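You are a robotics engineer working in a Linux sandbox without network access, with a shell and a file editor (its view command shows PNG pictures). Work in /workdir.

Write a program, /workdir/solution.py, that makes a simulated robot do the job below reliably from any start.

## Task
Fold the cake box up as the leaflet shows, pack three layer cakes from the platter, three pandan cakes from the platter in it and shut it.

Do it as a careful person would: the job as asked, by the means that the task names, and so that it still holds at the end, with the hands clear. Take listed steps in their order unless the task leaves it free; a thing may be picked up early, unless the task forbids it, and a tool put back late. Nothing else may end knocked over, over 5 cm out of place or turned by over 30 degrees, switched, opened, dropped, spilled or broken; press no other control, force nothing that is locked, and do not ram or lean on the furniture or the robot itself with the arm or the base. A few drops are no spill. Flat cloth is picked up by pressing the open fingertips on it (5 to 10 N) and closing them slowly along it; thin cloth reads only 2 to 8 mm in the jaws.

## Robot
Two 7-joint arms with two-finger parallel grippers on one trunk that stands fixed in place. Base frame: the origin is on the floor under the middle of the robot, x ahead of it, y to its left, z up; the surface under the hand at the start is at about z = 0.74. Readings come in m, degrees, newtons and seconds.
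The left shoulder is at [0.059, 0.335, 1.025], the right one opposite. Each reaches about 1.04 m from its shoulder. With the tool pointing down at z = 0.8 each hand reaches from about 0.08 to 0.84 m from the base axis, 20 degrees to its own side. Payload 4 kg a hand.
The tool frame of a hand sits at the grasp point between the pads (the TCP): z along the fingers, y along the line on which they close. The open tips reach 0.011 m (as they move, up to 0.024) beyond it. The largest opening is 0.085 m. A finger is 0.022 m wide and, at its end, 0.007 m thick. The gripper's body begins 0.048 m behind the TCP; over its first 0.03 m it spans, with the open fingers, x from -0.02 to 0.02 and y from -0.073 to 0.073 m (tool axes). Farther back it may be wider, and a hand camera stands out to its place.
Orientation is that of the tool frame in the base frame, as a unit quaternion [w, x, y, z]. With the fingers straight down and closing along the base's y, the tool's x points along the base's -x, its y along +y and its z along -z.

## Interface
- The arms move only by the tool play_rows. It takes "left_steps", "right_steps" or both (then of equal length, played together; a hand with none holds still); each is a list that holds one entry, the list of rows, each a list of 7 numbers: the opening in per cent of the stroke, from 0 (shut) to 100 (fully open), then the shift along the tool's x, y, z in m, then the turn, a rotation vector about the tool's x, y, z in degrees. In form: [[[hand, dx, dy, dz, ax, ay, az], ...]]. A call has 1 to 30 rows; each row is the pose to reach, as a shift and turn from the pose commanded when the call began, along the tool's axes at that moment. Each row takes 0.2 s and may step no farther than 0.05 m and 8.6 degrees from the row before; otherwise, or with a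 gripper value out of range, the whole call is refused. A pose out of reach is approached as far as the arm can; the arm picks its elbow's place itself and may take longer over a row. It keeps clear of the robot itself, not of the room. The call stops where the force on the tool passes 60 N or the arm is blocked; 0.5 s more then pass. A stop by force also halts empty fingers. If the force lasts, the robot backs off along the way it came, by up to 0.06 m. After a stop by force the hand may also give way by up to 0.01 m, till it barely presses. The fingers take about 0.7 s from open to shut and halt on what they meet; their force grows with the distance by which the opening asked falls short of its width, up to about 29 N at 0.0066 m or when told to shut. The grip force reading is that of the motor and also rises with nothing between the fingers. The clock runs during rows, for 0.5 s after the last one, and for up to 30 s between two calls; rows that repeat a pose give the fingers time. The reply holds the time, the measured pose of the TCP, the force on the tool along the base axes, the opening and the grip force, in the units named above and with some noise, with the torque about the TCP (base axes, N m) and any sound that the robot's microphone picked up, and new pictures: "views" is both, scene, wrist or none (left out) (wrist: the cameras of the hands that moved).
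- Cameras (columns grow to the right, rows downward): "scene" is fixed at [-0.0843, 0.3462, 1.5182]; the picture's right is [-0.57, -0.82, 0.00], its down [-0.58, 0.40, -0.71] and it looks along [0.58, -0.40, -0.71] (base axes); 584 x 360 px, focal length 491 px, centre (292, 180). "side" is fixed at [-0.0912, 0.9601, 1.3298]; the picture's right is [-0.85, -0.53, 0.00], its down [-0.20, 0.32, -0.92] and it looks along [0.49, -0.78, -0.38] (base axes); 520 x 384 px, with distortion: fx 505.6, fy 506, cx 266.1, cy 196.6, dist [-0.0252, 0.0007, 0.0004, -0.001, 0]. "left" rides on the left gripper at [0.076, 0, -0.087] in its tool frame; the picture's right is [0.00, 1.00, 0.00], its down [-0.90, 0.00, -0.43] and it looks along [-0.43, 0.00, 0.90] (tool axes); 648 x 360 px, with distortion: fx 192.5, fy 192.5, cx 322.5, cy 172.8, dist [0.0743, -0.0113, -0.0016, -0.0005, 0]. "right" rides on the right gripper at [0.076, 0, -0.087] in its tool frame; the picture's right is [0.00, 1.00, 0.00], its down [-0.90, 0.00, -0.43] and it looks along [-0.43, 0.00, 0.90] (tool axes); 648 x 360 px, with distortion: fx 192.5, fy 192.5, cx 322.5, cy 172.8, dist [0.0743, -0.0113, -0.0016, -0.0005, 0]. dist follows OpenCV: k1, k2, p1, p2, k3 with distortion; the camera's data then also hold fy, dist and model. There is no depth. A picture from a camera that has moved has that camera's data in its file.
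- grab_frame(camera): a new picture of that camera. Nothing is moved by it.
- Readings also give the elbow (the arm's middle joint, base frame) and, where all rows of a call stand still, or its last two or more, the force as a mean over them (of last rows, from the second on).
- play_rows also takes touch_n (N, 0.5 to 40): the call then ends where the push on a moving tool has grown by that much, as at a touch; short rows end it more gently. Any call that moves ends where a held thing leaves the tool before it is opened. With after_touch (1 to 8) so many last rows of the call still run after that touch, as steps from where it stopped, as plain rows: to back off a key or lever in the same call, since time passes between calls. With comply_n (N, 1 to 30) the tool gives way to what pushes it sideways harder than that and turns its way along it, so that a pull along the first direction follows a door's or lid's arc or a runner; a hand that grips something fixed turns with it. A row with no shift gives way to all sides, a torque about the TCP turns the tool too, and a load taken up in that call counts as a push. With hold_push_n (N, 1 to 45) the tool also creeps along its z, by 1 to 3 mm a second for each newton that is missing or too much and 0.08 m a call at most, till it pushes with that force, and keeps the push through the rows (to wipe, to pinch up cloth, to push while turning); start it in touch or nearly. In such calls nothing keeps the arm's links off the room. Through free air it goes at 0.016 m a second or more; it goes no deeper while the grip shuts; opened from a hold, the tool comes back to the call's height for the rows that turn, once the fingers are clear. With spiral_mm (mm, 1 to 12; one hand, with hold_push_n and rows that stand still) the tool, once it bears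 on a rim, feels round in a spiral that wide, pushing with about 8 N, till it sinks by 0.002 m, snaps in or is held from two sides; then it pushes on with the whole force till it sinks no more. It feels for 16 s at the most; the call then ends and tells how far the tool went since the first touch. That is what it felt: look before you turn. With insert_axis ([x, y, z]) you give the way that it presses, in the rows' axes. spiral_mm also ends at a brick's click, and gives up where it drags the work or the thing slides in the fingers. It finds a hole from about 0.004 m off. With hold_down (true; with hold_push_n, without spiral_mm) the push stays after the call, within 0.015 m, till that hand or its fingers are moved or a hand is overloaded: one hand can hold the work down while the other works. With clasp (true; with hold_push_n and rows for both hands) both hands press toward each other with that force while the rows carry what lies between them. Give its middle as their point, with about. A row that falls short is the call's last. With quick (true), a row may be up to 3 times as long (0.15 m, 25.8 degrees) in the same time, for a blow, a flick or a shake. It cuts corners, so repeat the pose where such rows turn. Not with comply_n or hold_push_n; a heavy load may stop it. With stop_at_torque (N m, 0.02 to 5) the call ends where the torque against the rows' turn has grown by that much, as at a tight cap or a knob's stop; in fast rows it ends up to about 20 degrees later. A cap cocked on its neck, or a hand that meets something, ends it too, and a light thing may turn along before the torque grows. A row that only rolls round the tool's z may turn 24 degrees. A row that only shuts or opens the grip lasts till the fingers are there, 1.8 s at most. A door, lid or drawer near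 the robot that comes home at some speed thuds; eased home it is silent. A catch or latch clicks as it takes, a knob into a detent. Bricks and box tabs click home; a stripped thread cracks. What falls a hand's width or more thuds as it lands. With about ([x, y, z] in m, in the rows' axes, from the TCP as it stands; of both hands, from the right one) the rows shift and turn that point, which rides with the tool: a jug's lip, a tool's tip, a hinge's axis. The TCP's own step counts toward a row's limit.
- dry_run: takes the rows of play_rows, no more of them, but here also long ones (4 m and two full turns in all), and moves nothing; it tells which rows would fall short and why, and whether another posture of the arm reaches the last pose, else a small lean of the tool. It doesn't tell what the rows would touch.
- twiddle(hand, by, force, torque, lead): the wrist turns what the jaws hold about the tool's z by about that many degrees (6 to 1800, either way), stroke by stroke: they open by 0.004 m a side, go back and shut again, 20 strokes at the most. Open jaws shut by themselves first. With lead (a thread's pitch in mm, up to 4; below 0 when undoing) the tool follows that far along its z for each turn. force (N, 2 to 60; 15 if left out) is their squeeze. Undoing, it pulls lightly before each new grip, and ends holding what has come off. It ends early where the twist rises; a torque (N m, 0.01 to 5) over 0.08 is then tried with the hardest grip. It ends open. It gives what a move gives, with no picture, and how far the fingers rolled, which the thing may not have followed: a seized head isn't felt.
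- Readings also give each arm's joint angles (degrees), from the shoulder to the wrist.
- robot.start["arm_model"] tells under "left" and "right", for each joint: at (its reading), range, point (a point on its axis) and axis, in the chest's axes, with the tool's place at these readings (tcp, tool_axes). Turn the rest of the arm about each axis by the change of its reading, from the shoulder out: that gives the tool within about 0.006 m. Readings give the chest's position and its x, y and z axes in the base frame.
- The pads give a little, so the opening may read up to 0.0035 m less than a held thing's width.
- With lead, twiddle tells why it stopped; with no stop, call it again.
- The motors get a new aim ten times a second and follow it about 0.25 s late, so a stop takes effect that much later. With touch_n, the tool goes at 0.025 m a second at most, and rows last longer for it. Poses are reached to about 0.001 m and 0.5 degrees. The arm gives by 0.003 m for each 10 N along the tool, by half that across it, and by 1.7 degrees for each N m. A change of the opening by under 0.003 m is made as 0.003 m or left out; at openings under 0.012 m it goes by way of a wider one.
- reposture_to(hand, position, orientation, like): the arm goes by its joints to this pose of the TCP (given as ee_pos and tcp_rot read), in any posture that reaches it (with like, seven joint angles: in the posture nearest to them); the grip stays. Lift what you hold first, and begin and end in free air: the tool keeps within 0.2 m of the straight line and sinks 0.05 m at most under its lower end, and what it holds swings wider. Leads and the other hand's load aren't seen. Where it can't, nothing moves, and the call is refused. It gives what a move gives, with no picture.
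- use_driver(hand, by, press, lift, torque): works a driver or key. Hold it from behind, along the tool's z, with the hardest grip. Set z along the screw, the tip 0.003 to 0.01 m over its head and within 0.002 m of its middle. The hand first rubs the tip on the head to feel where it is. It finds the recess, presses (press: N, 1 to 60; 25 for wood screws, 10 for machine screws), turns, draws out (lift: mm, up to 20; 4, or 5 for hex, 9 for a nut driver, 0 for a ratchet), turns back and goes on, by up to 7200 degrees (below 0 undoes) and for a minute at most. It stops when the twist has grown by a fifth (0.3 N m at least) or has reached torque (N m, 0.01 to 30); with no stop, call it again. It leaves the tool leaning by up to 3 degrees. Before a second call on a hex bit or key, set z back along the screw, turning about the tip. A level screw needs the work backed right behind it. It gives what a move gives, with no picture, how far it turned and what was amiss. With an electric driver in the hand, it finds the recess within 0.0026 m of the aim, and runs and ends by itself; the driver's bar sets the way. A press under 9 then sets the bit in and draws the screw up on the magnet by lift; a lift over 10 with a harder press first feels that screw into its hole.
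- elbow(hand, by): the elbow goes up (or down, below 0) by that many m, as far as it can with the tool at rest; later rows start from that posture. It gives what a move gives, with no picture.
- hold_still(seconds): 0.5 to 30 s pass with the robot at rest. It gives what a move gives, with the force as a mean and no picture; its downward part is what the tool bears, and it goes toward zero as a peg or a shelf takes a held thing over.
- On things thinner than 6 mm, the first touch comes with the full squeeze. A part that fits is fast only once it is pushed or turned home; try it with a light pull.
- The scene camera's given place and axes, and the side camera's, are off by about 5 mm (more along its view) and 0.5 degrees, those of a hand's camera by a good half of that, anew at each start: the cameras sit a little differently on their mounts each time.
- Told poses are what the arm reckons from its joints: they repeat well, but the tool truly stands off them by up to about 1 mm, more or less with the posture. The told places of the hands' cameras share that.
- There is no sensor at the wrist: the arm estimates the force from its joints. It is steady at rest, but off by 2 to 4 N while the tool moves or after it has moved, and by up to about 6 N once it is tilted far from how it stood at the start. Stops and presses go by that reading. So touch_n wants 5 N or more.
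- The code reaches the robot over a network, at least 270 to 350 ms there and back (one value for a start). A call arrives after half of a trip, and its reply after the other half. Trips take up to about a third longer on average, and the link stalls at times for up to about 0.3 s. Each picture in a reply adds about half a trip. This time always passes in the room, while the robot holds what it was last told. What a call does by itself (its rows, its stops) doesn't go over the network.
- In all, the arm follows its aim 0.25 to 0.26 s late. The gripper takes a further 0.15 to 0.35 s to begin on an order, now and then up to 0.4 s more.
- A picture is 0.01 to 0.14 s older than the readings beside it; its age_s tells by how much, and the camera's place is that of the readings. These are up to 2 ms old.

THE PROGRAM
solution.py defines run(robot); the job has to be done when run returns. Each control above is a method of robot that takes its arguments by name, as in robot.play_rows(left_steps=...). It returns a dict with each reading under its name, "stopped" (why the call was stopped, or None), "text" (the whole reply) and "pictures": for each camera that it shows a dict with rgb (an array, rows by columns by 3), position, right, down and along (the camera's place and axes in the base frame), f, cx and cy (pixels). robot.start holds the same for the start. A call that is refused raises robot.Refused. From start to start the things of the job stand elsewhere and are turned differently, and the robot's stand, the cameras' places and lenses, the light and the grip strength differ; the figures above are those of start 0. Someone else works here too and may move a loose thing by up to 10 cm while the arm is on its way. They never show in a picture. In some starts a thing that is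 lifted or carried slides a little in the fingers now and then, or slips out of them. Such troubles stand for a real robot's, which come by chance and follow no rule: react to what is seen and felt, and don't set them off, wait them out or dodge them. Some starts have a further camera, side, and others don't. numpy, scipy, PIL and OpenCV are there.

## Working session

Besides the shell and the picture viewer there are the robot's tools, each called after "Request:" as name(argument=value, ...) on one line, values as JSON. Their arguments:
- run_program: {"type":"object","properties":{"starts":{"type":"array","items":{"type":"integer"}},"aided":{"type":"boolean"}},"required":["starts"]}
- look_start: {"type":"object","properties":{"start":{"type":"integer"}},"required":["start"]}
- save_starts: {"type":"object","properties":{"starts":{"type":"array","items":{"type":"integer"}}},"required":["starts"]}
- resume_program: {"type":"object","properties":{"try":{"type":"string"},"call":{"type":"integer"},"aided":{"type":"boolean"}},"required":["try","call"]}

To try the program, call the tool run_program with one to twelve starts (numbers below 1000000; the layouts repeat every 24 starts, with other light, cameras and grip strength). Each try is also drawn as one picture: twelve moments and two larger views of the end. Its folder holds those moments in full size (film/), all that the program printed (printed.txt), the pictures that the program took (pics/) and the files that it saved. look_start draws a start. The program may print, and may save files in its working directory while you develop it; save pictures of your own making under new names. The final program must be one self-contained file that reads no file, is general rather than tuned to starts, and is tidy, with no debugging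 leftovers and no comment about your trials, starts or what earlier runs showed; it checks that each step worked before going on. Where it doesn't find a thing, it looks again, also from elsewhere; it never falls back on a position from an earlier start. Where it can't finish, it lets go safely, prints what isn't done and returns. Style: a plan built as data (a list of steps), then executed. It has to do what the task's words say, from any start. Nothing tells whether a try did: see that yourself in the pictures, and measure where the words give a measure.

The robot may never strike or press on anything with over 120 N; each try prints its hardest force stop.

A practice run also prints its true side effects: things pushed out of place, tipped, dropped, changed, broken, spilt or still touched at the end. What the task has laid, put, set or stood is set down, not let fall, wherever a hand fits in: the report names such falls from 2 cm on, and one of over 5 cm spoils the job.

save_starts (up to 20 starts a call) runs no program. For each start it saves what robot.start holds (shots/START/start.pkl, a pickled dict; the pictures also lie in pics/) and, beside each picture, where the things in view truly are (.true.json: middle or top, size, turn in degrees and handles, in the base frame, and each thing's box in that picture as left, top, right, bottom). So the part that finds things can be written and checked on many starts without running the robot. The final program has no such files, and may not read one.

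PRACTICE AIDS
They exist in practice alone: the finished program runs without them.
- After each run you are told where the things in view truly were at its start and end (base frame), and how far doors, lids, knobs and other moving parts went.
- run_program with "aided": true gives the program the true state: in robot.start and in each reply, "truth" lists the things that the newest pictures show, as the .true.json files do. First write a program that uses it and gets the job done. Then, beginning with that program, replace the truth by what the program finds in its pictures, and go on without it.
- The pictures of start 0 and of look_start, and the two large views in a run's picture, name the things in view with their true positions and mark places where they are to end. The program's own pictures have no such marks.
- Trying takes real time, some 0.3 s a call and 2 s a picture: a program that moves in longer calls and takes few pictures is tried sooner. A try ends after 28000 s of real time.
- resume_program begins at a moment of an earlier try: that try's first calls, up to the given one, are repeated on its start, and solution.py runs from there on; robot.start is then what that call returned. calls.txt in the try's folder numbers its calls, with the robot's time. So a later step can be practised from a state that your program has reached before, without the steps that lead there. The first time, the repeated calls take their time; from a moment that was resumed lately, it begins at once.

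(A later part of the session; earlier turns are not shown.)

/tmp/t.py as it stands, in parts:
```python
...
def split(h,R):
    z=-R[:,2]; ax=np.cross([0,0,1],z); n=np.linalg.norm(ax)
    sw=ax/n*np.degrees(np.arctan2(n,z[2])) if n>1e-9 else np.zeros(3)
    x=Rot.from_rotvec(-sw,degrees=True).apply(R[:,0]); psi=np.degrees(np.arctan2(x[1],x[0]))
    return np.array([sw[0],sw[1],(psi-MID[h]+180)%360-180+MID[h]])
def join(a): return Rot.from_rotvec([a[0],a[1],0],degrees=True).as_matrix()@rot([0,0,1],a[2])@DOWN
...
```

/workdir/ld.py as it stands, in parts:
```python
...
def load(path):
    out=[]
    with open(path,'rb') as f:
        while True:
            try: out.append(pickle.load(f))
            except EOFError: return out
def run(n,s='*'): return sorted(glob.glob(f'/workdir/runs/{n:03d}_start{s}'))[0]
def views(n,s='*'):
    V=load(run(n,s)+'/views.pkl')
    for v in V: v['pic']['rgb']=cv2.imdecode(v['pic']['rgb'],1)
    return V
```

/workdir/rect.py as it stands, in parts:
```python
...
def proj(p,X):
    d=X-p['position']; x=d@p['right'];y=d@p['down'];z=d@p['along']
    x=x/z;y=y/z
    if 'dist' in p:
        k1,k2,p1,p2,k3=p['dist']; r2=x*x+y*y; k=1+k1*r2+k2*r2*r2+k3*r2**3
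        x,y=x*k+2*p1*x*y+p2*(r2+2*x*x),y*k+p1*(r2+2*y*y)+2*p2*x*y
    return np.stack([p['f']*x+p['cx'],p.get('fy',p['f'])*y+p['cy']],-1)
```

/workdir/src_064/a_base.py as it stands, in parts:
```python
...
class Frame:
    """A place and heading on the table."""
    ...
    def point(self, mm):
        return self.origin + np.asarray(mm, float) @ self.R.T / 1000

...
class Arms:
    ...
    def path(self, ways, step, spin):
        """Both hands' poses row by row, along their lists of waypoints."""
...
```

```bash
cd /workdir; cat src/d_plan.py; cat src/b_truth.py; cat src/z_dev.py; cat ld.py rect.py
```

```text
# ---------------------------------------------------------------- the job

class Job:
    """What is known of the things on the table, and the moves that all steps share."""

    def __init__(self, robot):
        self.arms = Arms(robot)
        self.eyes = Eyes(self.arms)
        self.box = None
        self.angles = {}
        self.platter = None
        self.cakes = []

    def clear_y(self, x, half_width):
        """The least y of the platter within a strip of the table."""
        rim = self.platter[np.abs(self.platter[:, 0] - x) < half_width]
        return rim[:, 1].min() if len(rim) else np.inf

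    def flat_place(self):
        x, y = FLAT_PLACE
        return Frame(x, min(y, self.clear_y(x, 0.05) - 0.228, self.clear_y(x, 0.16) - 0.2), 180)

    def tray_place(self, x):
        return Frame(x, min(0.0, self.clear_y(x, 0.11) - 0.093), 180)

    def let_go(self):
        """Open the jaws that hold card."""
        for hand, aim in self.arms.aim.items():
            width = self.arms.measured(hand).width
            if width > 2.5 and self.arms.grip(hand) > 8:
                self.arms.go(**{hand: aim._replace(width=min(width + 25, STROKE))})

    def lift_hands(self):
        self.arms.go(**{h: raised(aim, max(0, 130 - (aim.p[2] - TABLE) * 1000)) for h, aim in self.arms.aim.items()})

    def park(self):
        """Lift both hands off the work and take them to where they see the whole box."""
        arms = self.arms
        self.lift_hands()
        arms.travel(left=within_reach('left', self.box.pose((25, -150, 235), cam=(1, 0))),
                    right=within_reach('right', self.box.pose((-25, 185, 235), cam=(-1, 0))))
        arms.tidy_elbows()
        arms.settle(*filter(arms.astray, HANDS))

    def look(self):
        self.park()
        self.box, self.angles = self.eyes.box(self.box, self.angles)
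        self.cakes = self.eyes.cakes(self)

    def approach(self, poses):
        """Take the hands to poses(box) and return the box once it is seen to lie there still."""
        goals = poses(self.box)
        self.arms.travel(**goals)
        self.check_box(goals)
        return self.box

    def check_box(self, hands):
        if self.eyes.glance(self.box, hands).off(self.box)[0] > 6:
            raise Trouble('the box has been moved')

    def in_box(self, cake):
        x, y, _ = self.box.local(cake.at.origin)
        return abs(x) < 90 and abs(y) < 76

    def seated(self, cake):
        x, y, _ = self.box.local(cake.at.origin)
        return any(seat.kind == cake.kind and np.hypot(x - seat.x, y - seat.y) < 12 for seat in SEATS)

    def loose_cake(self, kind):
        """The next cake to pack: one that lies astray in the box, else the nearest one."""
        loose = [c for c in self.cakes if c.kind == kind and not self.seated(c)]
        if not loose:
            raise Trouble(f'no {kind} cake is in sight')
        return min(loose, key=lambda c: c.at.off(self.box)[0])

    def cake_near(self, cake):
        """The same cake in a new picture."""
        self.cakes = self.eyes.cakes(self, fresh=True)
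        loose = [c for c in self.cakes if c.kind == cake.kind and not self.seated(c)]
        if not loose:
            raise Trouble(f'the {cake.kind} cake is gone')
        return min(loose, key=lambda c: c.at.off(cake.at)[0])

    def obstacles(self, cake):
        """Points on the outlines of the tray and of all other cakes."""
        angles = np.arange(0, 360, 4)
        ring = np.stack([cos(angles), sin(angles), 0 * angles], 1)
        square = ring / np.abs(ring).max(1, keepdims=True)
        return np.vstack([self.box.point(square * (90, 70, 0))]
                         + [c.at.point((square if c.kind == 'layer' else ring) * (*CAKE_SIZE[c.kind], 0) / 2)
                            for c in self.cakes if c is not cake])

    def cake_held(self):
        if self.arms.grip('left') < LEAST_GRIP:
            self.arms.go(left=self.arms.aim['left'])
        return self.arms.grip('left') >= LEAST_GRIP

    def check_cake_held(self):
        if not self.cake_held():
            raise Trouble('the cake has left the jaws')

    def pinch(self, pose):
        """Shut the left hand on the finished front wall."""
        self.arms.go(feel=True, left=pose)
        self.arms.go(left=[pose._replace(width=0)] * 4)
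        if not 7 < self.arms.measured('left').width < 12.5:
            self.arms.go(left=[pose] * 4)
            raise Trouble('the front wall is not between the jaws')


def lies_at(place, slack, job):
    distance, angle = job.box.off(place(job))
    return distance < 9 * slack and angle < 3 * slack


def stands(panel, least, job):
    return job.angles[panel] >= least


def front_locked(job):
    return job.angles['front wall'] > 84 and job.angles['inner wall'] > 168


def taken(seat, job):
    return any(c.kind == seat.kind and np.hypot(*(job.box.local(c.at.origin)[:2] - (seat.x, seat.y))) < 12 for c in job.cakes)


def lid_down(least, job):
    return job.angles['back wall'] > 80 and job.angles['back wall'] + job.angles['lid'] > least


# A step is worked at till done(job) holds; what it needs is restored before each attempt.
Step = namedtuple('Step', 'name act done tries needs', defaults=(3, None))


def blank_step(slack=1):
    return Step('lay the blank ready', slide_blank, partial(lies_at, Job.flat_place, slack), 5)


def tray_step(x, slack=1):
    return Step('move the tray', partial(slide_tray, x), partial(lies_at, lambda job: job.tray_place(x), slack))


def raise_step(edge, least):
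    return Step(f'raise the {edge.panel}', partial(raise_edge, edge), partial(stands, edge.panel, least), 4)


def fold_step(edge, least):
    return Step(f'fold the {edge.panel}', partial(fold_edge, edge), partial(stands, edge.panel, least))


def ear_step(side, end):
    panel = f"{'right' if side > 0 else 'left'} {'back' if end > 0 else 'front'} ear"
    return Step(f'fold the {panel} in', partial(fold_ear, side, end), partial(stands, panel, 78))


def cake_step(number, seat):
    return Step(f'pack {seat.kind} cake {number}', partial(pack_cake, seat), partial(taken, seat), 5)


def stage(placing, *steps):
    """Steps for which the box is first put in a place, and put back if it strays far from it."""
    return [placing(slack=1)] + [step._replace(needs=placing(slack=4)) for step in steps]


TUCK_STEP = Step('swing the lid over and tuck its flap in', tuck_lid, partial(lid_down, 165))
PLAN = [
    *stage(blank_step,
           raise_step(RIGHT_SIDE, 18), fold_step(RIGHT_SIDE, 78),
           raise_step(LEFT_SIDE, 18), fold_step(LEFT_SIDE, 78),
           ear_step(1, 1), ear_step(-1, 1), ear_step(1, -1), ear_step(-1, -1),
           raise_step(INNER_WALL, 15),
           Step('roll the wall top', roll_front, partial(stands, 'inner wall', 75)),
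           raise_step(FRONT_WALL, 17),
           Step('lock the front wall', lock_front, front_locked)),
    *stage(partial(tray_step, NEAR_WING_X),
           raise_step(RIGHT_WING, 18), fold_step(RIGHT_WING, 87)),
    *stage(partial(tray_step, LID_WORK_X),
           raise_step(LEFT_WING, 18), fold_step(LEFT_WING, 87),
           raise_step(FLAP, 18), fold_step(FLAP, 55),
           Step('lift the lid', lift_lid, partial(stands, 'back wall', 28)),
           *[cake_step(n % 3 + 1, seat) for n, seat in enumerate(SEATS)],
           TUCK_STEP),
    Step('press the lid home', press_lid, partial(lid_down, 177), needs=TUCK_STEP),
]


def carry_out(step, job):
    """Work at a step until it is seen to be done."""
    for attempt in range(step.tries):
        if step.done(job):
            return True
        if step.needs and not carry_out(step.needs, job):
            return False
        try:
            step.act(job, attempt)
        except Trouble as trouble:
            print(f'{step.name}: {trouble}')
            job.let_go()
        job.look()
    return step.done(job)


def run(robot):
    job, left = Job(robot), list(PLAN)
    try:
        job.eyes.survey(job)
        job.look()
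        while left and carry_out(left[0], job):
            left.pop(0)
    except Trouble as trouble:
        print(trouble)
        with suppress(Trouble):
            job.let_go()
            job.lift_hands()
    if left:
        print('Not done:', '; '.join(step.name for step in left))

NAMES={'right lid wing':'right wing','left lid wing':'left wing','lid flap':'flap'}
class Eyes:
    def __init__(s,arms): s.arms=arms; s.T={}
    def grab(s):
        pics={}
        for h in HANDS:
            r=s.arms.robot.grab_frame(camera=h); pics[h]=r['pictures'][h]; s.take(r); s.last=r
        return pics
    def take(s,r):
        for t in r.get('truth') or []: s.T[NAMES.get(t['name'][9:],t['name'][9:]) if 'now' in t else t['name']]=t
    def survey(s,job):
        s.take(s.arms.robot.start)
        L,R=Frame(0.45,0.17,180).pose((0,0,300)),Frame(0.45,-0.2,180).pose((0,0,300))
        s.arms.unwind('right',R); s.arms.unwind('left',L); s.arms.go(left=L,right=R); s.grab()
        C=np.array([t['centre'][:2] for t in s.last['truth']+s.arms.robot.start['truth'] if t['name'].endswith(' cake')]); C=np.unique(C.round(3),axis=0); u=np.linalg.svd(C-C.mean(0))[2][0]
        t=s.T.get('platter') or dict(centre=C.mean(0),yaw=np.degrees(np.arctan2(u[1],u[0]))-90); F=Frame(*t['centre'][:2],t['yaw']); k=np.linspace(-1,1,40)
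        job.platter=np.array([F.point((75*a,120*b,0)) for u in k for a,b in((u,1),(u,-1),(1,u),(-1,u))])
        job.box,job.angles=s.state()
        if not FROM: s.arms.travel(left=within_reach('left',job.box.pose((0,-150,235),cam=(0,1))),right=job.box.pose((0,200,235),cam=(0,-1))); s.grab()
    def state(s):
        b=s.T['cake box']; A={n:0. for n in SHORT}; A.update({n:SPY.T[k] for n,k in SHORT.items() if k in SPY.T}); A['inner wall']+=A['wall top']
        F=Frame(*b['centre'][:2],b['yaw'])
        if 'lid' in s.T:
            y,z=F.local(s.T['lid']['centre'])[1:]; w=np.arange(0,100,0.5); l=s.T['lid']['now']
            A['back wall']=w[np.argmin(np.hypot(76.5+48.8*cos(w)+71*cos(w+l)-y,1.5+48.8*sin(w)+71*sin(w+l)-z))]
        return F,A
    def cakes(s,job,fresh=False):
        if fresh: s.last=s.arms.robot.grab_frame(camera='left')
        return [Cake(t['name'][:-5],Frame(*t['centre'][:2],t['yaw']),(t['foot_top_z'][0]-TABLE)*1000) for t in s.last['truth'] if t['name'].endswith(' cake')]
    def glance(s,box,hands):
        for h in hands: s.take(s.arms.robot.grab_frame(camera=h))
        return s.state()[0]
    def box(s,box,angles):
        s.pics=s.grab(); return s.state()

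# ======== development only
import sys,pickle,os
SHORT={'front wall':'FW','wall top':'TOP','inner wall':'IW','right side':'RS','left side':'LS','right front ear':'RFE','left front ear':'LFE','right back ear':'RBE','left back ear':'LBE','back wall':'BW','lid':'LID','right wing':'RW','left wing':'LW','flap':'FL'}
_N={'right lid wing':'right wing','left lid wing':'left wing','lid flap':'flap'}
class Spy:
    def __init__(s,robot):
        s.r=robot; s.start=robot.start; s.Refused=getattr(robot,'Refused',Exception); s.n=0; s.A={}; s.job=None; s.f=open('log.txt','w'); s.T={}; s.pics=[]; s.step=''; s.P={}
        if 'arm_model' not in s.start: s.start=dict(s.start,arm_model=MODEL0)
    def say(s,*a): print(*a,file=s.f,flush=True)
    def __getattr__(s,name):
        def call(**k):
            r=getattr(s.r,name)(**k); s.n+=1
            fr=sys._getframe(1)
            while fr.f_back and isinstance(fr.f_locals.get('self'),Arms): fr=fr.f_back
            A={}
            for t in r.get('truth') or []:
                if 'now' in t: A[SHORT[_N.get(t['name'][9:],t['name'][9:])]]=t['now']
                if t['name']=='cake box': s.T['box']=t
            for i,t in enumerate(t for t in r.get('truth') or [] if 'now' not in t and 'inside' not in t['name'] and t['name']!='cake box'):
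                old=s.P.setdefault(t['name'],[]); c=np.array(t['centre'])
                if old and len(old)>=(3 if t['name'].endswith(' cake') else 1) and min(np.linalg.norm(c-o) for o in old)>0.006:
                    if 'lid' not in s.step.replace('lift the lid','') and not(t['name'].endswith(' cake') and fr.f_code.co_name in('pack_cake','glance','grasp','set_down') and np.linalg.norm(c-r.get('left_ee_pos',c))<0.04): s.say(s.n,'MOVED',t['name'],c,'tilt',t['tilt'])
                if not old or min(np.linalg.norm(c-o) for o in old)>0.006: old.append(c)
            ch=' '.join(f'{n}={v:.0f}' for n,v in A.items() if abs(v-s.A.get(n,0))>1.2); s.A.update({n:v for n,v in A.items() if abs(v-s.A.get(n,0))>1.2}); s.T.update(A)
            B=s.job.box if s.job and s.job.box else Frame(0,0,0); b=s.T.get('box'); o=''
            if b and name!='grab_frame': o='(%.0f %.0f %.0f %.0f t%d)'%(*B.local(b['centre']),wrap(b['yaw']-B.yaw),b['tilt'])
            F=' '.join(h[0]+','.join('%.0f'%v for v in np.array(r[h+'_wrist_force'])@B.R) for h in HANDS if h+'_wrist_force' in r and np.linalg.norm(r[h+'_wrist_force'])>4.5)
            for t in r.get('truth') or []:
                if t['name'].endswith(' cake') and fr.f_code.co_name in('pack_cake','grasp','set_down') and np.hypot(*(np.array(t['centre'])-r['left_ee_pos'])[:2])<0.025: F+=' cake%s t%d'%(np.round((np.array(t['centre'])-r['left_ee_pos'])*1000),t['tilt'])
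            if fr.f_code.co_name in('pack_cake','grasp','set_down'): F+=' w%.1f g%.1f'%(r['left_width']*1000,r['left_gripper_force'])
            snd=[l for l in r['text'].split('\n') if 'heard' in l or 'short' in l]
            if name!='grab_frame':
                pickle.dump((s.n,{k:v for k,v in r.items() if k!='pictures'}),open('log.pkl','ab'))
                if fr.f_code.co_name not in('park','lift_hands') or ch or F or snd or r['stopped'] or name!='play_rows': s.say(s.n,f'{fr.f_code.co_name}:{fr.f_lineno}'+('' if name=='play_rows' else ' '+name),ch,o,F,*snd,r['stopped'] or '')
            else:
                cam=k['camera']; p=dict(r['pictures'][cam]); p['rgb']=cv2.imencode('.png',p['rgb'])[1]
                pickle.dump(dict(n=s.n,cam=cam,pic=p,step=getattr(s,'step',''),who=fr.f_code.co_name,truth=r.get('truth'),all=dict(s.T),aim=dict((h,tuple(a)) for h,a in s.job.arms.aim.items())),open('views.pkl','ab'))
                if ch: s.say(s.n,'  ',ch)
            return r
        return call
_run=run; _carry=carry_out; _Job=Job; SPY=None
class Job(_Job):
    def __init__(s,robot): _Job.__init__(s,robot); SPY.job=s
def carry_out(step,job):
    if step not in PLAN and step.done(job): return True
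    SPY.step=step.name; SPY.say('##',step.name)
    def act(job,attempt,f=step.act): SPY.say(SPY.n,'TRY',attempt); return f(job,attempt)
    ok=_carry(step._replace(act=act),job); SPY.say('   ->',ok,'%.3f %.3f %.1f'%(job.box.x,job.box.y,job.box.yaw%360),' '.join(f'{SHORT[n]}={v:.0f}' for n,v in job.angles.items() if abs(v)>2),'elb',np.round(job.arms.reply['right_elbow'],2)); return ok
def run(robot):
    global SPY,PLAN
    SPY=Spy(robot); names=[s.name for s in PLAN]
    PLAN=PLAN[names.index(FROM) if FROM else 0:names.index(UPTO)+1 if UPTO else None]
    try: _run(SPY)
    except Trouble as e: print('TROUBLE',e)
MODEL0={'left': {'at': [-5.81, 19.54, -24.33, 84.35, 8.13, 77.94, 160.97], 'range': [[-175.0, 175.0], [-126.0, 126.0], [-175.0, 175.0], [2.0, 145.0], [-175.0, 175.0], [-117.0, 117.0], [-175.0, 175.0]], 'point': [[0.06, 0.33, -0.1284], [0.0595, 0.3353, 0.0], [0.1288, 0.3488, 0.1983], [0.197, 0.3499, 0.3974], [0.3878, 0.2776, 0.3544], [0.4856, 0.2437, 0.3321], [0.4853, 0.2437, 0.1646]], 'axis': [[0.0, 0.0, -1.0], [-0.1012, 0.9949, 0.0], [0.3328, 0.0339, 0.9424], [0.2941, 0.9458, -0.1378], [0.9244, -0.3181, -0.2106], [0.3255, 0.9455, 0.0004], [-0.0014, 0.001, -1.0]], 'slides': [False, False, False, False, False, False, False], 'tcp': [0.4851, 0.2438, 0.0226], 'tool_axes': [[-1.0, -0.0006, 0.0014], [-0.0006, 1.0, 0.001], [-0.0014, 0.001, -1.0]]}, 'right': {'at': [-1.26, 19.53, -39.86, 81.61, 12.49, 83.22, 141.71], 'range': [[-175.0, 175.0], [-126.0, 126.0], [-175.0, 175.0], [2.0, 145.0], [-175.0, 175.0], [-117.0, 117.0], [-175.0, 175.0]], 'point': [[0.06, -0.33, -0.1284], [0.0599, -0.3354, 0.0], [0.1301, -0.3433, 0.1983], [0.1966, -0.3399, 0.3979], [0.3551, -0.2063, 0.375], [0.4374, -0.1408, 0.3627], [0.4376, -0.1405, 0.1953]], 'axis': [[0.0, 0.0, 1.0], [0.022, 0.9998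, 0.0], [-0.3342, 0.0074, -0.9425], [-0.587, 0.7807, 0.2143], [-0.7783, -0.6171, 0.1163], [-0.6213, 0.7836, -0.0005], [-0.0017, -0.0006, 1.0]], 'slides': [False, False, False, False, False, False, False], 'tcp': [0.4378, -0.1404, 0.0532], 'tool_axes': [[-1.0, -0.0021, -0.0017], [-0.0021, 1.0, 0.0006], [0.0017, 0.0006, -1.0]]}}
import pickle,glob,cv2
def load(path):
    out=[]
    with open(path,'rb') as f:
        while True:
            try: out.append(pickle.load(f))
            except EOFError: return out
def run(n,s='*'): return sorted(glob.glob(f'/workdir/runs/{n:03d}_start{s}'))[0]
def views(n,s='*'):
    V=load(run(n,s)+'/views.pkl')
    for v in V: v['pic']['rgb']=cv2.imdecode(v['pic']['rgb'],1)
    return V
import pickle,cv2,numpy as np,sys
def unit(v): v=np.asarray(v,float); return v/np.linalg.norm(v)
def proj(p,X):
    d=X-p['position']; x=d@p['right'];y=d@p['down'];z=d@p['along']
    x=x/z;y=y/z
    if 'dist' in p:
        k1,k2,p1,p2,k3=p['dist']; r2=x*x+y*y; k=1+k1*r2+k2*r2*r2+k3*r2**3
        x,y=x*k+2*p1*x*y+p2*(r2+2*x*x),y*k+p1*(r2+2*y*y)+2*p2*x*y
    return np.stack([p['f']*x+p['cx'],p.get('fy',p['f'])*y+p['cy']],-1)
```

```bash
cd /workdir; ls runs/057_start1 runs/057_start1/pics | head -30; du -sh runs; df -h . | tail -1; cat /tmp/cr.py; python3 -c "
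from ld import *
V=views(57,1)
for i,v in enumerate(V): print(i,v['n'],v['cam'],v['who'],v['step'])
print(V[10]['truth']); print(V[10]['all']); print({k:v for k,v in V[10]['pic'].items() if k!='rgb'})
"
```

```text
runs/057_start1:
calls.txt
film
film.png
log.pkl
log.txt
pics
printed.txt
solution.py
views.pkl

runs/057_start1/pics:
000_left.json
000_left.png
000_right.json
000_right.png
000_scene.json
000_scene.png
000_side.json
000_side.png
005_left.json
005_left.png
006_right.json
006_right.png
009_left.json
009_left.png
010_right.json
010_right.png
014_left.json
014_left.png
2.2G	runs
/dev/vda        252G  3.7G   78G   5% /
import sys; sys.path.insert(0,'/workdir')
from ld import *
import numpy as np
ims=[]; C={}
for a in sys.argv[1:]:
    r,s,i=map(int,a.split(','))
    if (r,s) not in C: C={(r,s):views(r,s)}
    v=C[r,s][i]; im=cv2.cvtColor(v['pic']['rgb'],cv2.COLOR_RGB2BGR)
    x0=0 if v['cam']=='left' else 70
    ims.append(cv2.resize(im[30:230,x0:x0+360],None,fx=2.2,fy=2.2,interpolation=cv2.INTER_CUBIC))
cv2.imwrite('/tmp/m.png',np.vstack([np.hstack(ims[k:k+2]) for k in range(0,len(ims),2)]))
0 4 left grab 
1 5 right grab 
2 7 left grab 
3 8 right grab 
4 11 left grab 
5 12 right grab 
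6 14 left glance lay the blank ready
7 15 right glance lay the blank ready
8 22 left grab lay the blank ready
9 23 right grab lay the blank ready
10 25 left glance raise the right side
11 26 right glance raise the right side
12 39 left grab raise the right side
13 40 right grab raise the right side
14 42 left glance fold the right side
15 43 right glance fold the right side
16 53 left grab fold the right side
17 54 right grab fold the right side
18 56 right glance raise the left side
19 57 left glance raise the left side
20 70 left grab raise the left side
21 71 right grab raise the left side
22 73 right glance fold the left side
23 74 left glance fold the left side
24 84 left grab fold the left side
25 85 right grab fold the left side
26 87 right glance fold the right back ear in
27 88 left glance fold the right back ear in
28 98 left grab fold the right back ear in
29 99 right grab fold the right back ear in
30 101 right glance fold the left back ear in
31 102 left glance fold the left back ear in
32 112 left grab fold the left back ear in
33 113 right grab fold the left back ear in
34 115 left glance fold the right front ear in
35 116 right glance fold the right front ear in
36 126 left grab fold the right front ear in
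37 127 right grab fold the right front ear in
38 129 left glance fold the left front ear in
39 130 right glance fold the left front ear in
40 140 left grab fold the left front ear in
41 141 right grab fold the left front ear in
42 143 left glance raise the inner wall
43 144 right glance raise the inner wall
44 157 left grab raise the inner wall
45 158 right grab raise the inner wall
46 160 left glance roll the wall top
47 161 right glance roll the wall top
48 174 left grab roll the wall top
49 175 right grab roll the wall top
50 177 left glance raise the front wall
51 178 right glance raise the front wall
52 191 left grab raise the front wall
53 192 right grab raise the front wall
54 194 left glance lock the front wall
55 195 right glance lock the front wall
56 210 left grab lock the front wall
57 211 right grab lock the front wall
58 213 left glance move the tray
59 220 left grab move the tray
60 221 right grab move the tray
61 223 right glance raise the right wing
62 224 left glance raise the right wing
63 237 left grab raise the right wing
64 238 right grab raise the right wing
65 240 right glance fold the right wing
66 241 left glance fold the right wing
67 250 left grab fold the right wing
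68 251 right grab fold the right wing
69 253 left glance move the tray
70 260 left grab move the tray
71 261 right grab move the tray
72 263 right glance raise the left wing
73 264 left glance raise the left wing
74 277 left grab raise the left wing
75 278 right grab raise the left wing
76 280 right glance fold the left wing
77 281 left glance fold the left wing
78 290 left grab fold the left wing
79 291 right grab fold the left wing
80 293 right glance raise the flap
81 294 left glance raise the flap
82 307 left grab raise the flap
83 308 right grab raise the flap
84 310 right glance fold the flap
85 311 left glance fold the flap
86 319 left grab fold the flap
87 320 right grab fold the flap
88 322 left glance lift the lid
89 323 right glance lift the lid
90 334 left grab lift the lid
91 335 right grab lift the lid
92 338 left cakes pack layer cake 1
93 347 left glance pack layer cake 1
94 353 left grab pack layer cake 1
95 354 right grab pack layer cake 1
96 357 left cakes pack layer cake 2
97 363 left glance pack layer cake 2
98 369 left grab pack layer cake 2
99 370 right grab pack layer cake 2
100 373 left cakes pack layer cake 3
101 379 left glance pack layer cake 3
102 386 left grab pack layer cake 3
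103 387 right grab pack layer cake 3
104 390 left cakes pack pandan cake 1
105 396 left glance pack pandan cake 1
106 402 left grab pack pandan cake 1
107 403 right grab pack pandan cake 1
108 406 left cakes pack pandan cake 2
109 412 left glance pack pandan cake 2
110 418 left grab pack pandan cake 2
111 419 right grab pack pandan cake 2
112 422 left cakes pack pandan cake 3
113 430 left glance pack pandan cake 3
114 436 left grab pack pandan cake 3
115 437 right grab pack pandan cake 3
116 439 left glance swing the lid over and tuck its flap in
117 440 right glance swing the lid over and tuck its flap in
118 455 left grab swing the lid over and tuck its flap in
119 456 right grab swing the lid over and tuck its flap in
[{'name': 'cake box', 'centre': [0.44, -0.288, 0.742], 'size': [0.183, 0.153, 0.003], 'yaw': -180.0, 'tilt': 0, 'foot_top_z': [0.74, 0.743]}, {'name': 'layer cake', 'centre': [0.533, -0.017, 0.755], 'size': [0.042, 0.03, 0.022], 'yaw': 88.0, 'tilt': 0, 'foot_top_z': [0.744, 0.766]}, {'name': 'cake box inside', 'top': [0.44, -0.289, 0.743], 'size': [0.156, 0.116], 'yaw': -180.0}, {'name': 'layer cake', 'centre': [0.603, -0.014, 0.755], 'size': [0.042, 0.03, 0.022], 'yaw': 97.0, 'tilt': 0, 'foot_top_z': [0.744, 0.766]}, {'name': 'layer cake', 'centre': [0.463, -0.021, 0.755], 'size': [0.042, 0.03, 0.022], 'yaw': 95.0, 'tilt': 0, 'foot_top_z': [0.744, 0.766]}, {'name': 'pandan cake', 'centre': [0.599, 0.056, 0.755], 'size': [0.04, 0.039, 0.021], 'yaw': 93.0, 'tilt': 0, 'foot_top_z': [0.744, 0.765]}, {'name': 'pandan cake', 'centre': [0.46, 0.049, 0.755], 'size': [0.04, 0.039, 0.021], 'yaw': -167.0, 'tilt': 0, 'foot_top_z': [0.744, 0.765]}, {'name': 'pandan cake', 'centre': [0.529, 0.053, 0.755], 'size': [0.04, 0.039, 0.021], 'yaw': 143.0, 'tilt': 0, 'foot_top_z':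 [0.744, 0.765]}, {'name': 'cake box right side', 'centre': [0.324, -0.288, 0.742], 'moves': 'turns', 'axis': [-0.01, 1.0, 0.0], 'pivot': [0.348, -0.288, 0.742], 'now': 0.0, 'shut_open': [90.0, 0.0]}, {'name': 'cake box front wall', 'centre': [0.439, -0.186, 0.742], 'moves': 'turns', 'axis': [1.0, 0.01, 0.0], 'pivot': [0.439, -0.211, 0.742], 'now': -0.0, 'shut_open': [90.0, 0.0]}, {'name': 'cake box right front ear', 'centre': [0.323, -0.186, 0.742], 'handles': [[0.327, -0.163, 0.742]], 'moves': 'turns', 'axis': [1.0, 0.01, 0.0], 'pivot': [0.323, -0.215, 0.742], 'now': 0.0, 'shut_open': [90.0, 0.0]}, {'name': 'cake box wall top', 'centre': [0.439, -0.159, 0.742], 'moves': 'turns', 'axis': [1.0, 0.01, 0.0], 'pivot': [0.439, -0.162, 0.741], 'now': 0.1, 'shut_open': [90.0, 0.0]}, {'name': 'cake box left side', 'centre': [0.556, -0.287, 0.742], 'moves': 'turns', 'axis': [0.01, -1.0, 0.0], 'pivot': [0.531, -0.287, 0.742], 'now': 0.0, 'shut_open': [90.0, 0.0]}, {'name': 'cake box back wall', 'centre': [0.44, -0.389, 0.742], 'moves': 'turns', 'axis': [-1.0, -0.01, 0.0], 'pivot': [0.44, -0.364, 0.742], 'now': -0.0, 'shut_open': [90.0, 0.0]}, {'name': 'cake box right back ear', 'centre': [0.324, -0.389, 0.742], 'handles': [[0.329, -0.41, 0.742]], 'moves': 'turns', 'axis': [-1.0, -0.01, 0.0], 'pivot': [0.323, -0.362, 0.742], 'now': 0.0, 'shut_open': [90.0, 0.0]}, {'name': 'cake box inner wall', 'centre': [0.439, -0.131, 0.742], 'handles': [[0.439, -0.115, 0.742]], 'moves': 'turns', 'axis': [1.0, 0.01, 0.0], 'pivot': [0.439, -0.155, 0.742], 'now': 0.0, 'shut_open': [90.0, 0.0]}]
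{'box': {'name': 'cake box', 'centre': [0.44, -0.288, 0.742], 'size': [0.183, 0.153, 0.003], 'yaw': -180.0, 'tilt': 0, 'foot_top_z': [0.74, 0.743]}, 'FW': -0.0, 'TOP': 0.1, 'RFE': 0.0, 'RS': 0.0, 'IW': 0.0, 'LFE': -0.0, 'LS': 0.0, 'BW': -0.0, 'LID': 0.0, 'FL': 0.1, 'RW': 0.1, 'LW': 0.0, 'RBE': 0.0}
{'position': array([ 0.2039, -0.2688,  0.9135]), 'right': array([-0.0025,  1.    ,  0.0013]), 'down': array([0.9023, 0.0016, 0.431 ]), 'along': array([ 0.431 ,  0.0023, -0.9023]), 'f': 192.5, 'cx': 322.5, 'cy': 172.8, 'fy': 192.5, 'dist': array([ 0.0743, -0.0113, -0.0016, -0.0005,  0.    ]), 'model': 'radial', 'age_s': 0.088}
```

```bash
cd /workdir; cat > /tmp/full.py <<'E'
import sys; sys.path.insert(0,'/workdir')
from ld import *
import numpy as np
ims=[]; C={}
for a in sys.argv[1:]:
    r,s,i=map(int,a.split(','))
    if (r,s) not in C: C={(r,s):views(r,s)}
    v=C[r,s][i]; im=cv2.cvtColor(v['pic']['rgb'],cv2.COLOR_RGB2BGR)
    ims.append(im)
cv2.imwrite('/tmp/m.png',np.vstack([np.hstack(ims[k:k+2]) for k in range(0,len(ims),2)]))
E
python3 /tmp/full.py 57,1,0 57,1,1 57,1,4 57,1,5 57,1,40 57,1,41 57,1,102 57,1,103
```

```text
(no output)
```

View /tmp/m.png

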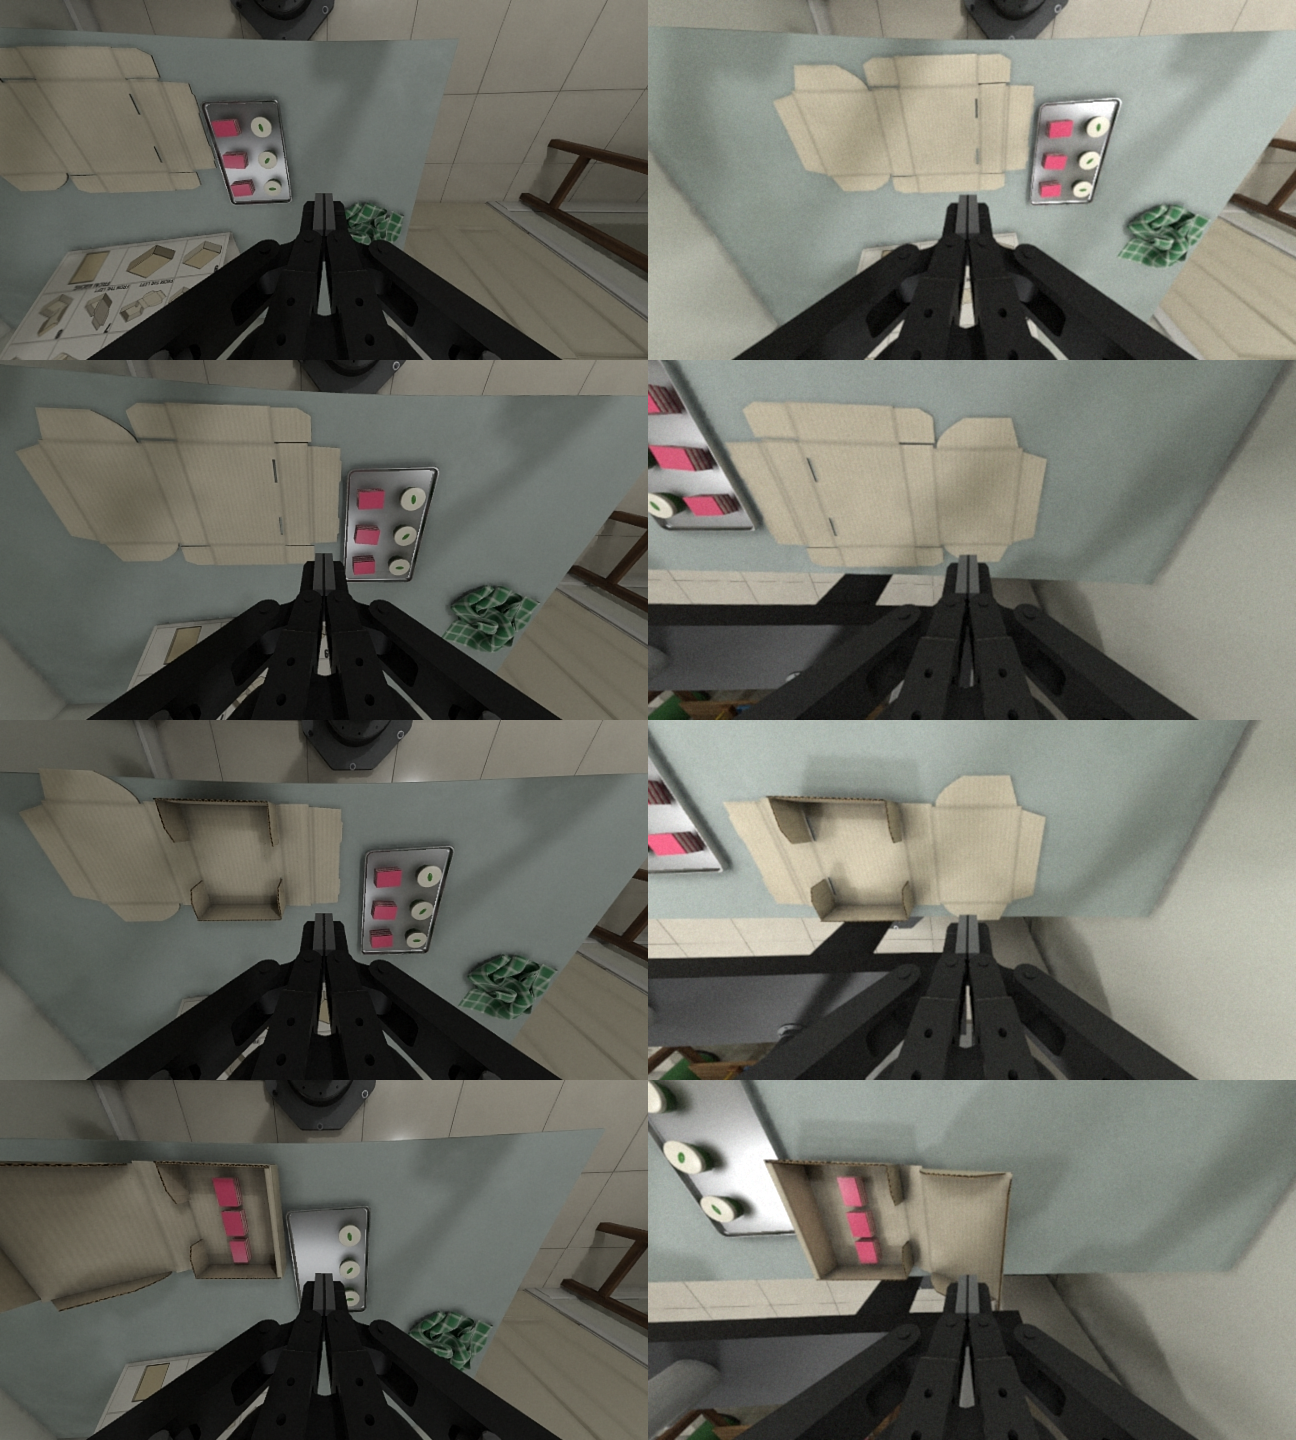

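```bash
cd /workdir; grep -l "has been moved" runs/*/printed.txt; grep -h MOVED runs/05[5-7]*/log.txt | head -30; python3 - <<'E'
from ld import *
import numpy as np
for r,s in((57,1),(57,7),(56,2)):
    V=load(run(r,s)+'/views.pkl'); last={}
    for i,v in enumerate(V):
        if v['who']=='grab' and v['cam']=='right':
            A={k:x for k,x in v['all'].items() if k!='box'}
            print(i,v['step'][:26],' '.join(f'{k}={x:.0f}' for k,x in A.items() if abs(x-last.get(k,0))>1.5)); last=A
    print()
E
```

```text
353 MOVED layer cake [0.475 0.074 0.755] tilt 0
353 MOVED layer cake [0.409 0.099 0.755] tilt 0
353 MOVED pandan cake [0.384 0.034 0.754] tilt 0
353 MOVED pandan cake [0.45  0.009 0.754] tilt 0
353 MOVED pandan cake [ 0.515 -0.016  0.754] tilt 0
353 MOVED platter [0.462 0.043 0.746] tilt 0
369 MOVED layer cake [0.421 0.093 0.755] tilt 0
369 MOVED pandan cake [0.396 0.027 0.754] tilt 0
369 MOVED pandan cake [0.461 0.003 0.754] tilt 0
369 MOVED pandan cake [ 0.527 -0.022  0.754] tilt 0
369 MOVED platter [0.47  0.038 0.746] tilt 0
459 MOVED layer cake [ 0.484 -0.151  0.754] tilt 0
459 MOVED layer cake [ 0.432 -0.151  0.754] tilt 0
459 MOVED pandan cake [ 0.433 -0.108  0.754] tilt 0
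461 MOVED layer cake [ 0.381 -0.148  0.754] tilt 0
461 MOVED pandan cake [ 0.464 -0.192  0.754] tilt 0
461 MOVED pandan cake [ 0.401 -0.192  0.754] tilt 0
454 MOVED pandan cake [ 0.437 -0.053  0.754] tilt 0
457 MOVED layer cake [ 0.436 -0.094  0.754] tilt 0
457 MOVED layer cake [ 0.384 -0.094  0.754] tilt 0
460 MOVED layer cake [ 0.489 -0.095  0.754] tilt 0
460 MOVED pandan cake [ 0.406 -0.134  0.754] tilt 0
461 MOVED pandan cake [ 0.468 -0.134  0.754] tilt 0
321 MOVED layer cake [0.415 0.123 0.755] tilt 0
341 MOVED layer cake [0.42  0.123 0.759] tilt 27
443 MOVED layer cake [ 0.433 -0.02   0.754] tilt 0
443 MOVED layer cake [ 0.486 -0.021  0.754] tilt 0
443 MOVED layer cake [ 0.38  -0.02   0.754] tilt 0
443 MOVED pandan cake [ 0.465 -0.064  0.754] tilt 0
443 MOVED pandan cake [ 0.403 -0.063  0.754] tilt 0
1  
3  
5  
9 lay the blank ready 
13 raise the right side RS=28
17 fold the right side RFE=-36 RS=84 RBE=-36
21 raise the left side LS=22
25 fold the left side LFE=-36 LS=84 LBE=-36
29 fold the right back ear in RBE=92
33 fold the left back ear in LBE=92
37 fold the right front ear i RFE=91
41 fold the left front ear in LFE=91
45 raise the inner wall TOP=3 IW=20
49 roll the wall top TOP=10 IW=84
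53 raise the front wall FW=26
57 lock the front wall FW=89 TOP=94 RS=90 IW=86 LS=90
60 move the tray TOP=91 IW=88
64 raise the right wing RW=27
68 fold the right wing RW=92
71 move the tray TOP=89 IW=90
75 raise the left wing LW=25
79 fold the left wing LW=92
83 raise the flap FL=32
87 fold the flap FL=68
91 lift the lid TOP=87 IW=92
95 pack layer cake 1 BW=36
99 pack layer cake 2 
103 pack layer cake 3 
107 pack pandan cake 1 
111 pack pandan cake 2 
115 pack pandan cake 3 
119 swing the lid over and tuc BW=88 LID=94 FL=86

1  
3  
5  
9 lay the blank ready 
13 lay the blank ready 
17 raise the right side RS=26
21 fold the right side RS=84 RFE=-36 RBE=-36
25 raise the left side LS=24
29 fold the left side LFE=-36 LS=84 LBE=-36
33 fold the right back ear in RBE=91
37 fold the left back ear in LBE=91
41 fold the right front ear i RFE=92
45 fold the left front ear in LFE=92
49 raise the inner wall IW=23
53 roll the wall top TOP=10 IW=84
57 raise the front wall FW=28
61 lock the front wall RS=90 RFE=90 FW=89 TOP=94 IW=86 LFE=90 LS=90
64 move the tray TOP=91 IW=88
68 raise the right wing RW=27
72 fold the right wing RW=92
75 move the tray TOP=90 IW=90
79 raise the left wing LW=24
83 fold the left wing LW=93
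87 raise the flap FL=31
91 fold the flap 
94 move the tray TOP=88 IW=92
98 move the tray FL=68
102 lift the lid TOP=85 IW=94
106 pack layer cake 1 BW=36
110 pack layer cake 2 
114 pack layer cake 3 
118 pack pandan cake 1 
122 pack pandan cake 2 
126 pack pandan cake 3 
130 swing the lid over and tuc BW=88 LID=95 FL=85

1  
3  
5  
9 lay the blank ready 
13 raise the right side RS=25
17 fold the right side RS=85 RBE=-37 RFE=-37
21 raise the left side LS=23
25 fold the left side LS=83 LFE=-35 LBE=-35
29 fold the right back ear in RBE=90
33 fold the left back ear in LBE=92
37 fold the right front ear i RFE=91
41 fold the left front ear in LFE=91
45 raise the inner wall TOP=3 IW=19
49 roll the wall top TOP=10 IW=83
53 raise the front wall FW=24
57 lock the front wall RS=90 FW=89 LS=90 TOP=94 IW=86
60 move the tray TOP=91 IW=88
64 raise the right wing RW=26
68 fold the right wing RW=92
71 move the tray TOP=89 IW=90
75 raise the left wing LW=25
79 fold the left wing LW=92
83 raise the flap FL=29
87 fold the flap FL=67
91 lift the lid TOP=87 IW=92
95 pack layer cake 1 BW=34
99 pack layer cake 2 
103 pack layer cake 3 
107 pack pandan cake 1 
111 pack pandan cake 2 
115 pack pandan cake 3 
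119 shut the lid BW=70 LID=48 LBE=89
123 shut the lid LW=89 RW=89
127 shut the lid 
```

```bash
mkdir -p /workdir/vis; cd /workdir; cat > src/b_model.py <<'E'


# ---------------------------------------------------------------- the box as the cameras see it

Panel = namedtuple('Panel', 'name parent outline')
CARD = 3.0


def both_halves(*points):
    return [*points, *[(-x, y) for x, y in reversed(points)]]


def right_and_left(name, parent, *outline):
    return [Panel(name.format(side), parent.format(side), [(s * x, y) for x, y in outline])
            for side, s in (('right', 1), ('left', -1))]


# Outlines in the flat blank; each begins and ends at the crease to its parent.
PANELS = [
    Panel('floor', None, both_halves((91.5, -76.5), (91.5, 76.5))),
    *right_and_left('{} side', 'floor', (91.5, -73), (140.5, -73), (140.5, 73), (91.5, 73)),
    *right_and_left('{} front ear', '{} side', (94, -73), (94, -133), (127, -133), (139, -118), (139, -73)),
    *right_and_left('{} back ear', '{} side', (94, 73), (94, 128), (127, 128), (139, 113), (139, 73)),
    Panel('front wall', 'floor', both_halves((93, -76.5), (93, -125.5))),
    Panel('wall top', 'front wall', both_halves((93, -125.5), (93, -132.5))),
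    Panel('inner wall', 'wall top', both_halves((88, -132.5), (88, -178), (67, -178), (67, -181), (35, -181), (35, -178))),
    Panel('back wall', 'floor', both_halves((90, 76.5), (90, 125.3))),
    Panel('lid', 'back wall', both_halves((87.3, 125.3), (87.3, 268))),
    *right_and_left('{} wing', 'lid', (87.3, 131), (105, 139), (119, 154), (128.5, 174), (128.5, 244), (87.3, 259)),
    Panel('flap', 'lid', both_halves((83, 268), (72, 307))),
]
NAMES = [panel.name for panel in PANELS]
E
cat > vis/t0.py <<'E'
import sys; sys.path.insert(0,'/workdir')
exec(open('/workdir/src/a_base.py').read()); exec(open('/workdir/src/b_model.py').read())
from ld import *; from rect import proj
ims=[]
for r,s,i in ((57,1,8),(57,1,9),(57,7,12),(57,7,13)):
    v=views(r,s)[i]; b=v['all']['box']; F=Frame(*b['centre'][:2],b['yaw']); k=2.2
    gy,gx=np.meshgrid(np.arange(-200,325,1/k),np.arange(-160,160,1/k))
    P=F.point(np.stack([gx,gy,3+0*gx],-1)); uv=proj(v['pic'],P).astype('f4')
    im=cv2.remap(v['pic']['rgb'],uv[...,0],uv[...,1],cv2.INTER_CUBIC).astype('f4'); m=np.median(im); im=np.clip((im-m)*2.2*130/m+140,0,255).astype('u1')
    for p in PANELS:
        for (x,y) in p.outline: cv2.circle(im,(int((y+200)*k),int((x+160)*k)),2,(255,0,0),-1)
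    ims.append(im[...,::-1])
cv2.imwrite('/tmp/m.png',np.vstack(ims[:2])); cv2.imwrite('/tmp/m2.png',np.vstack(ims[2:]))
E
python3 vis/t0.py
```

```text
(no output)
```

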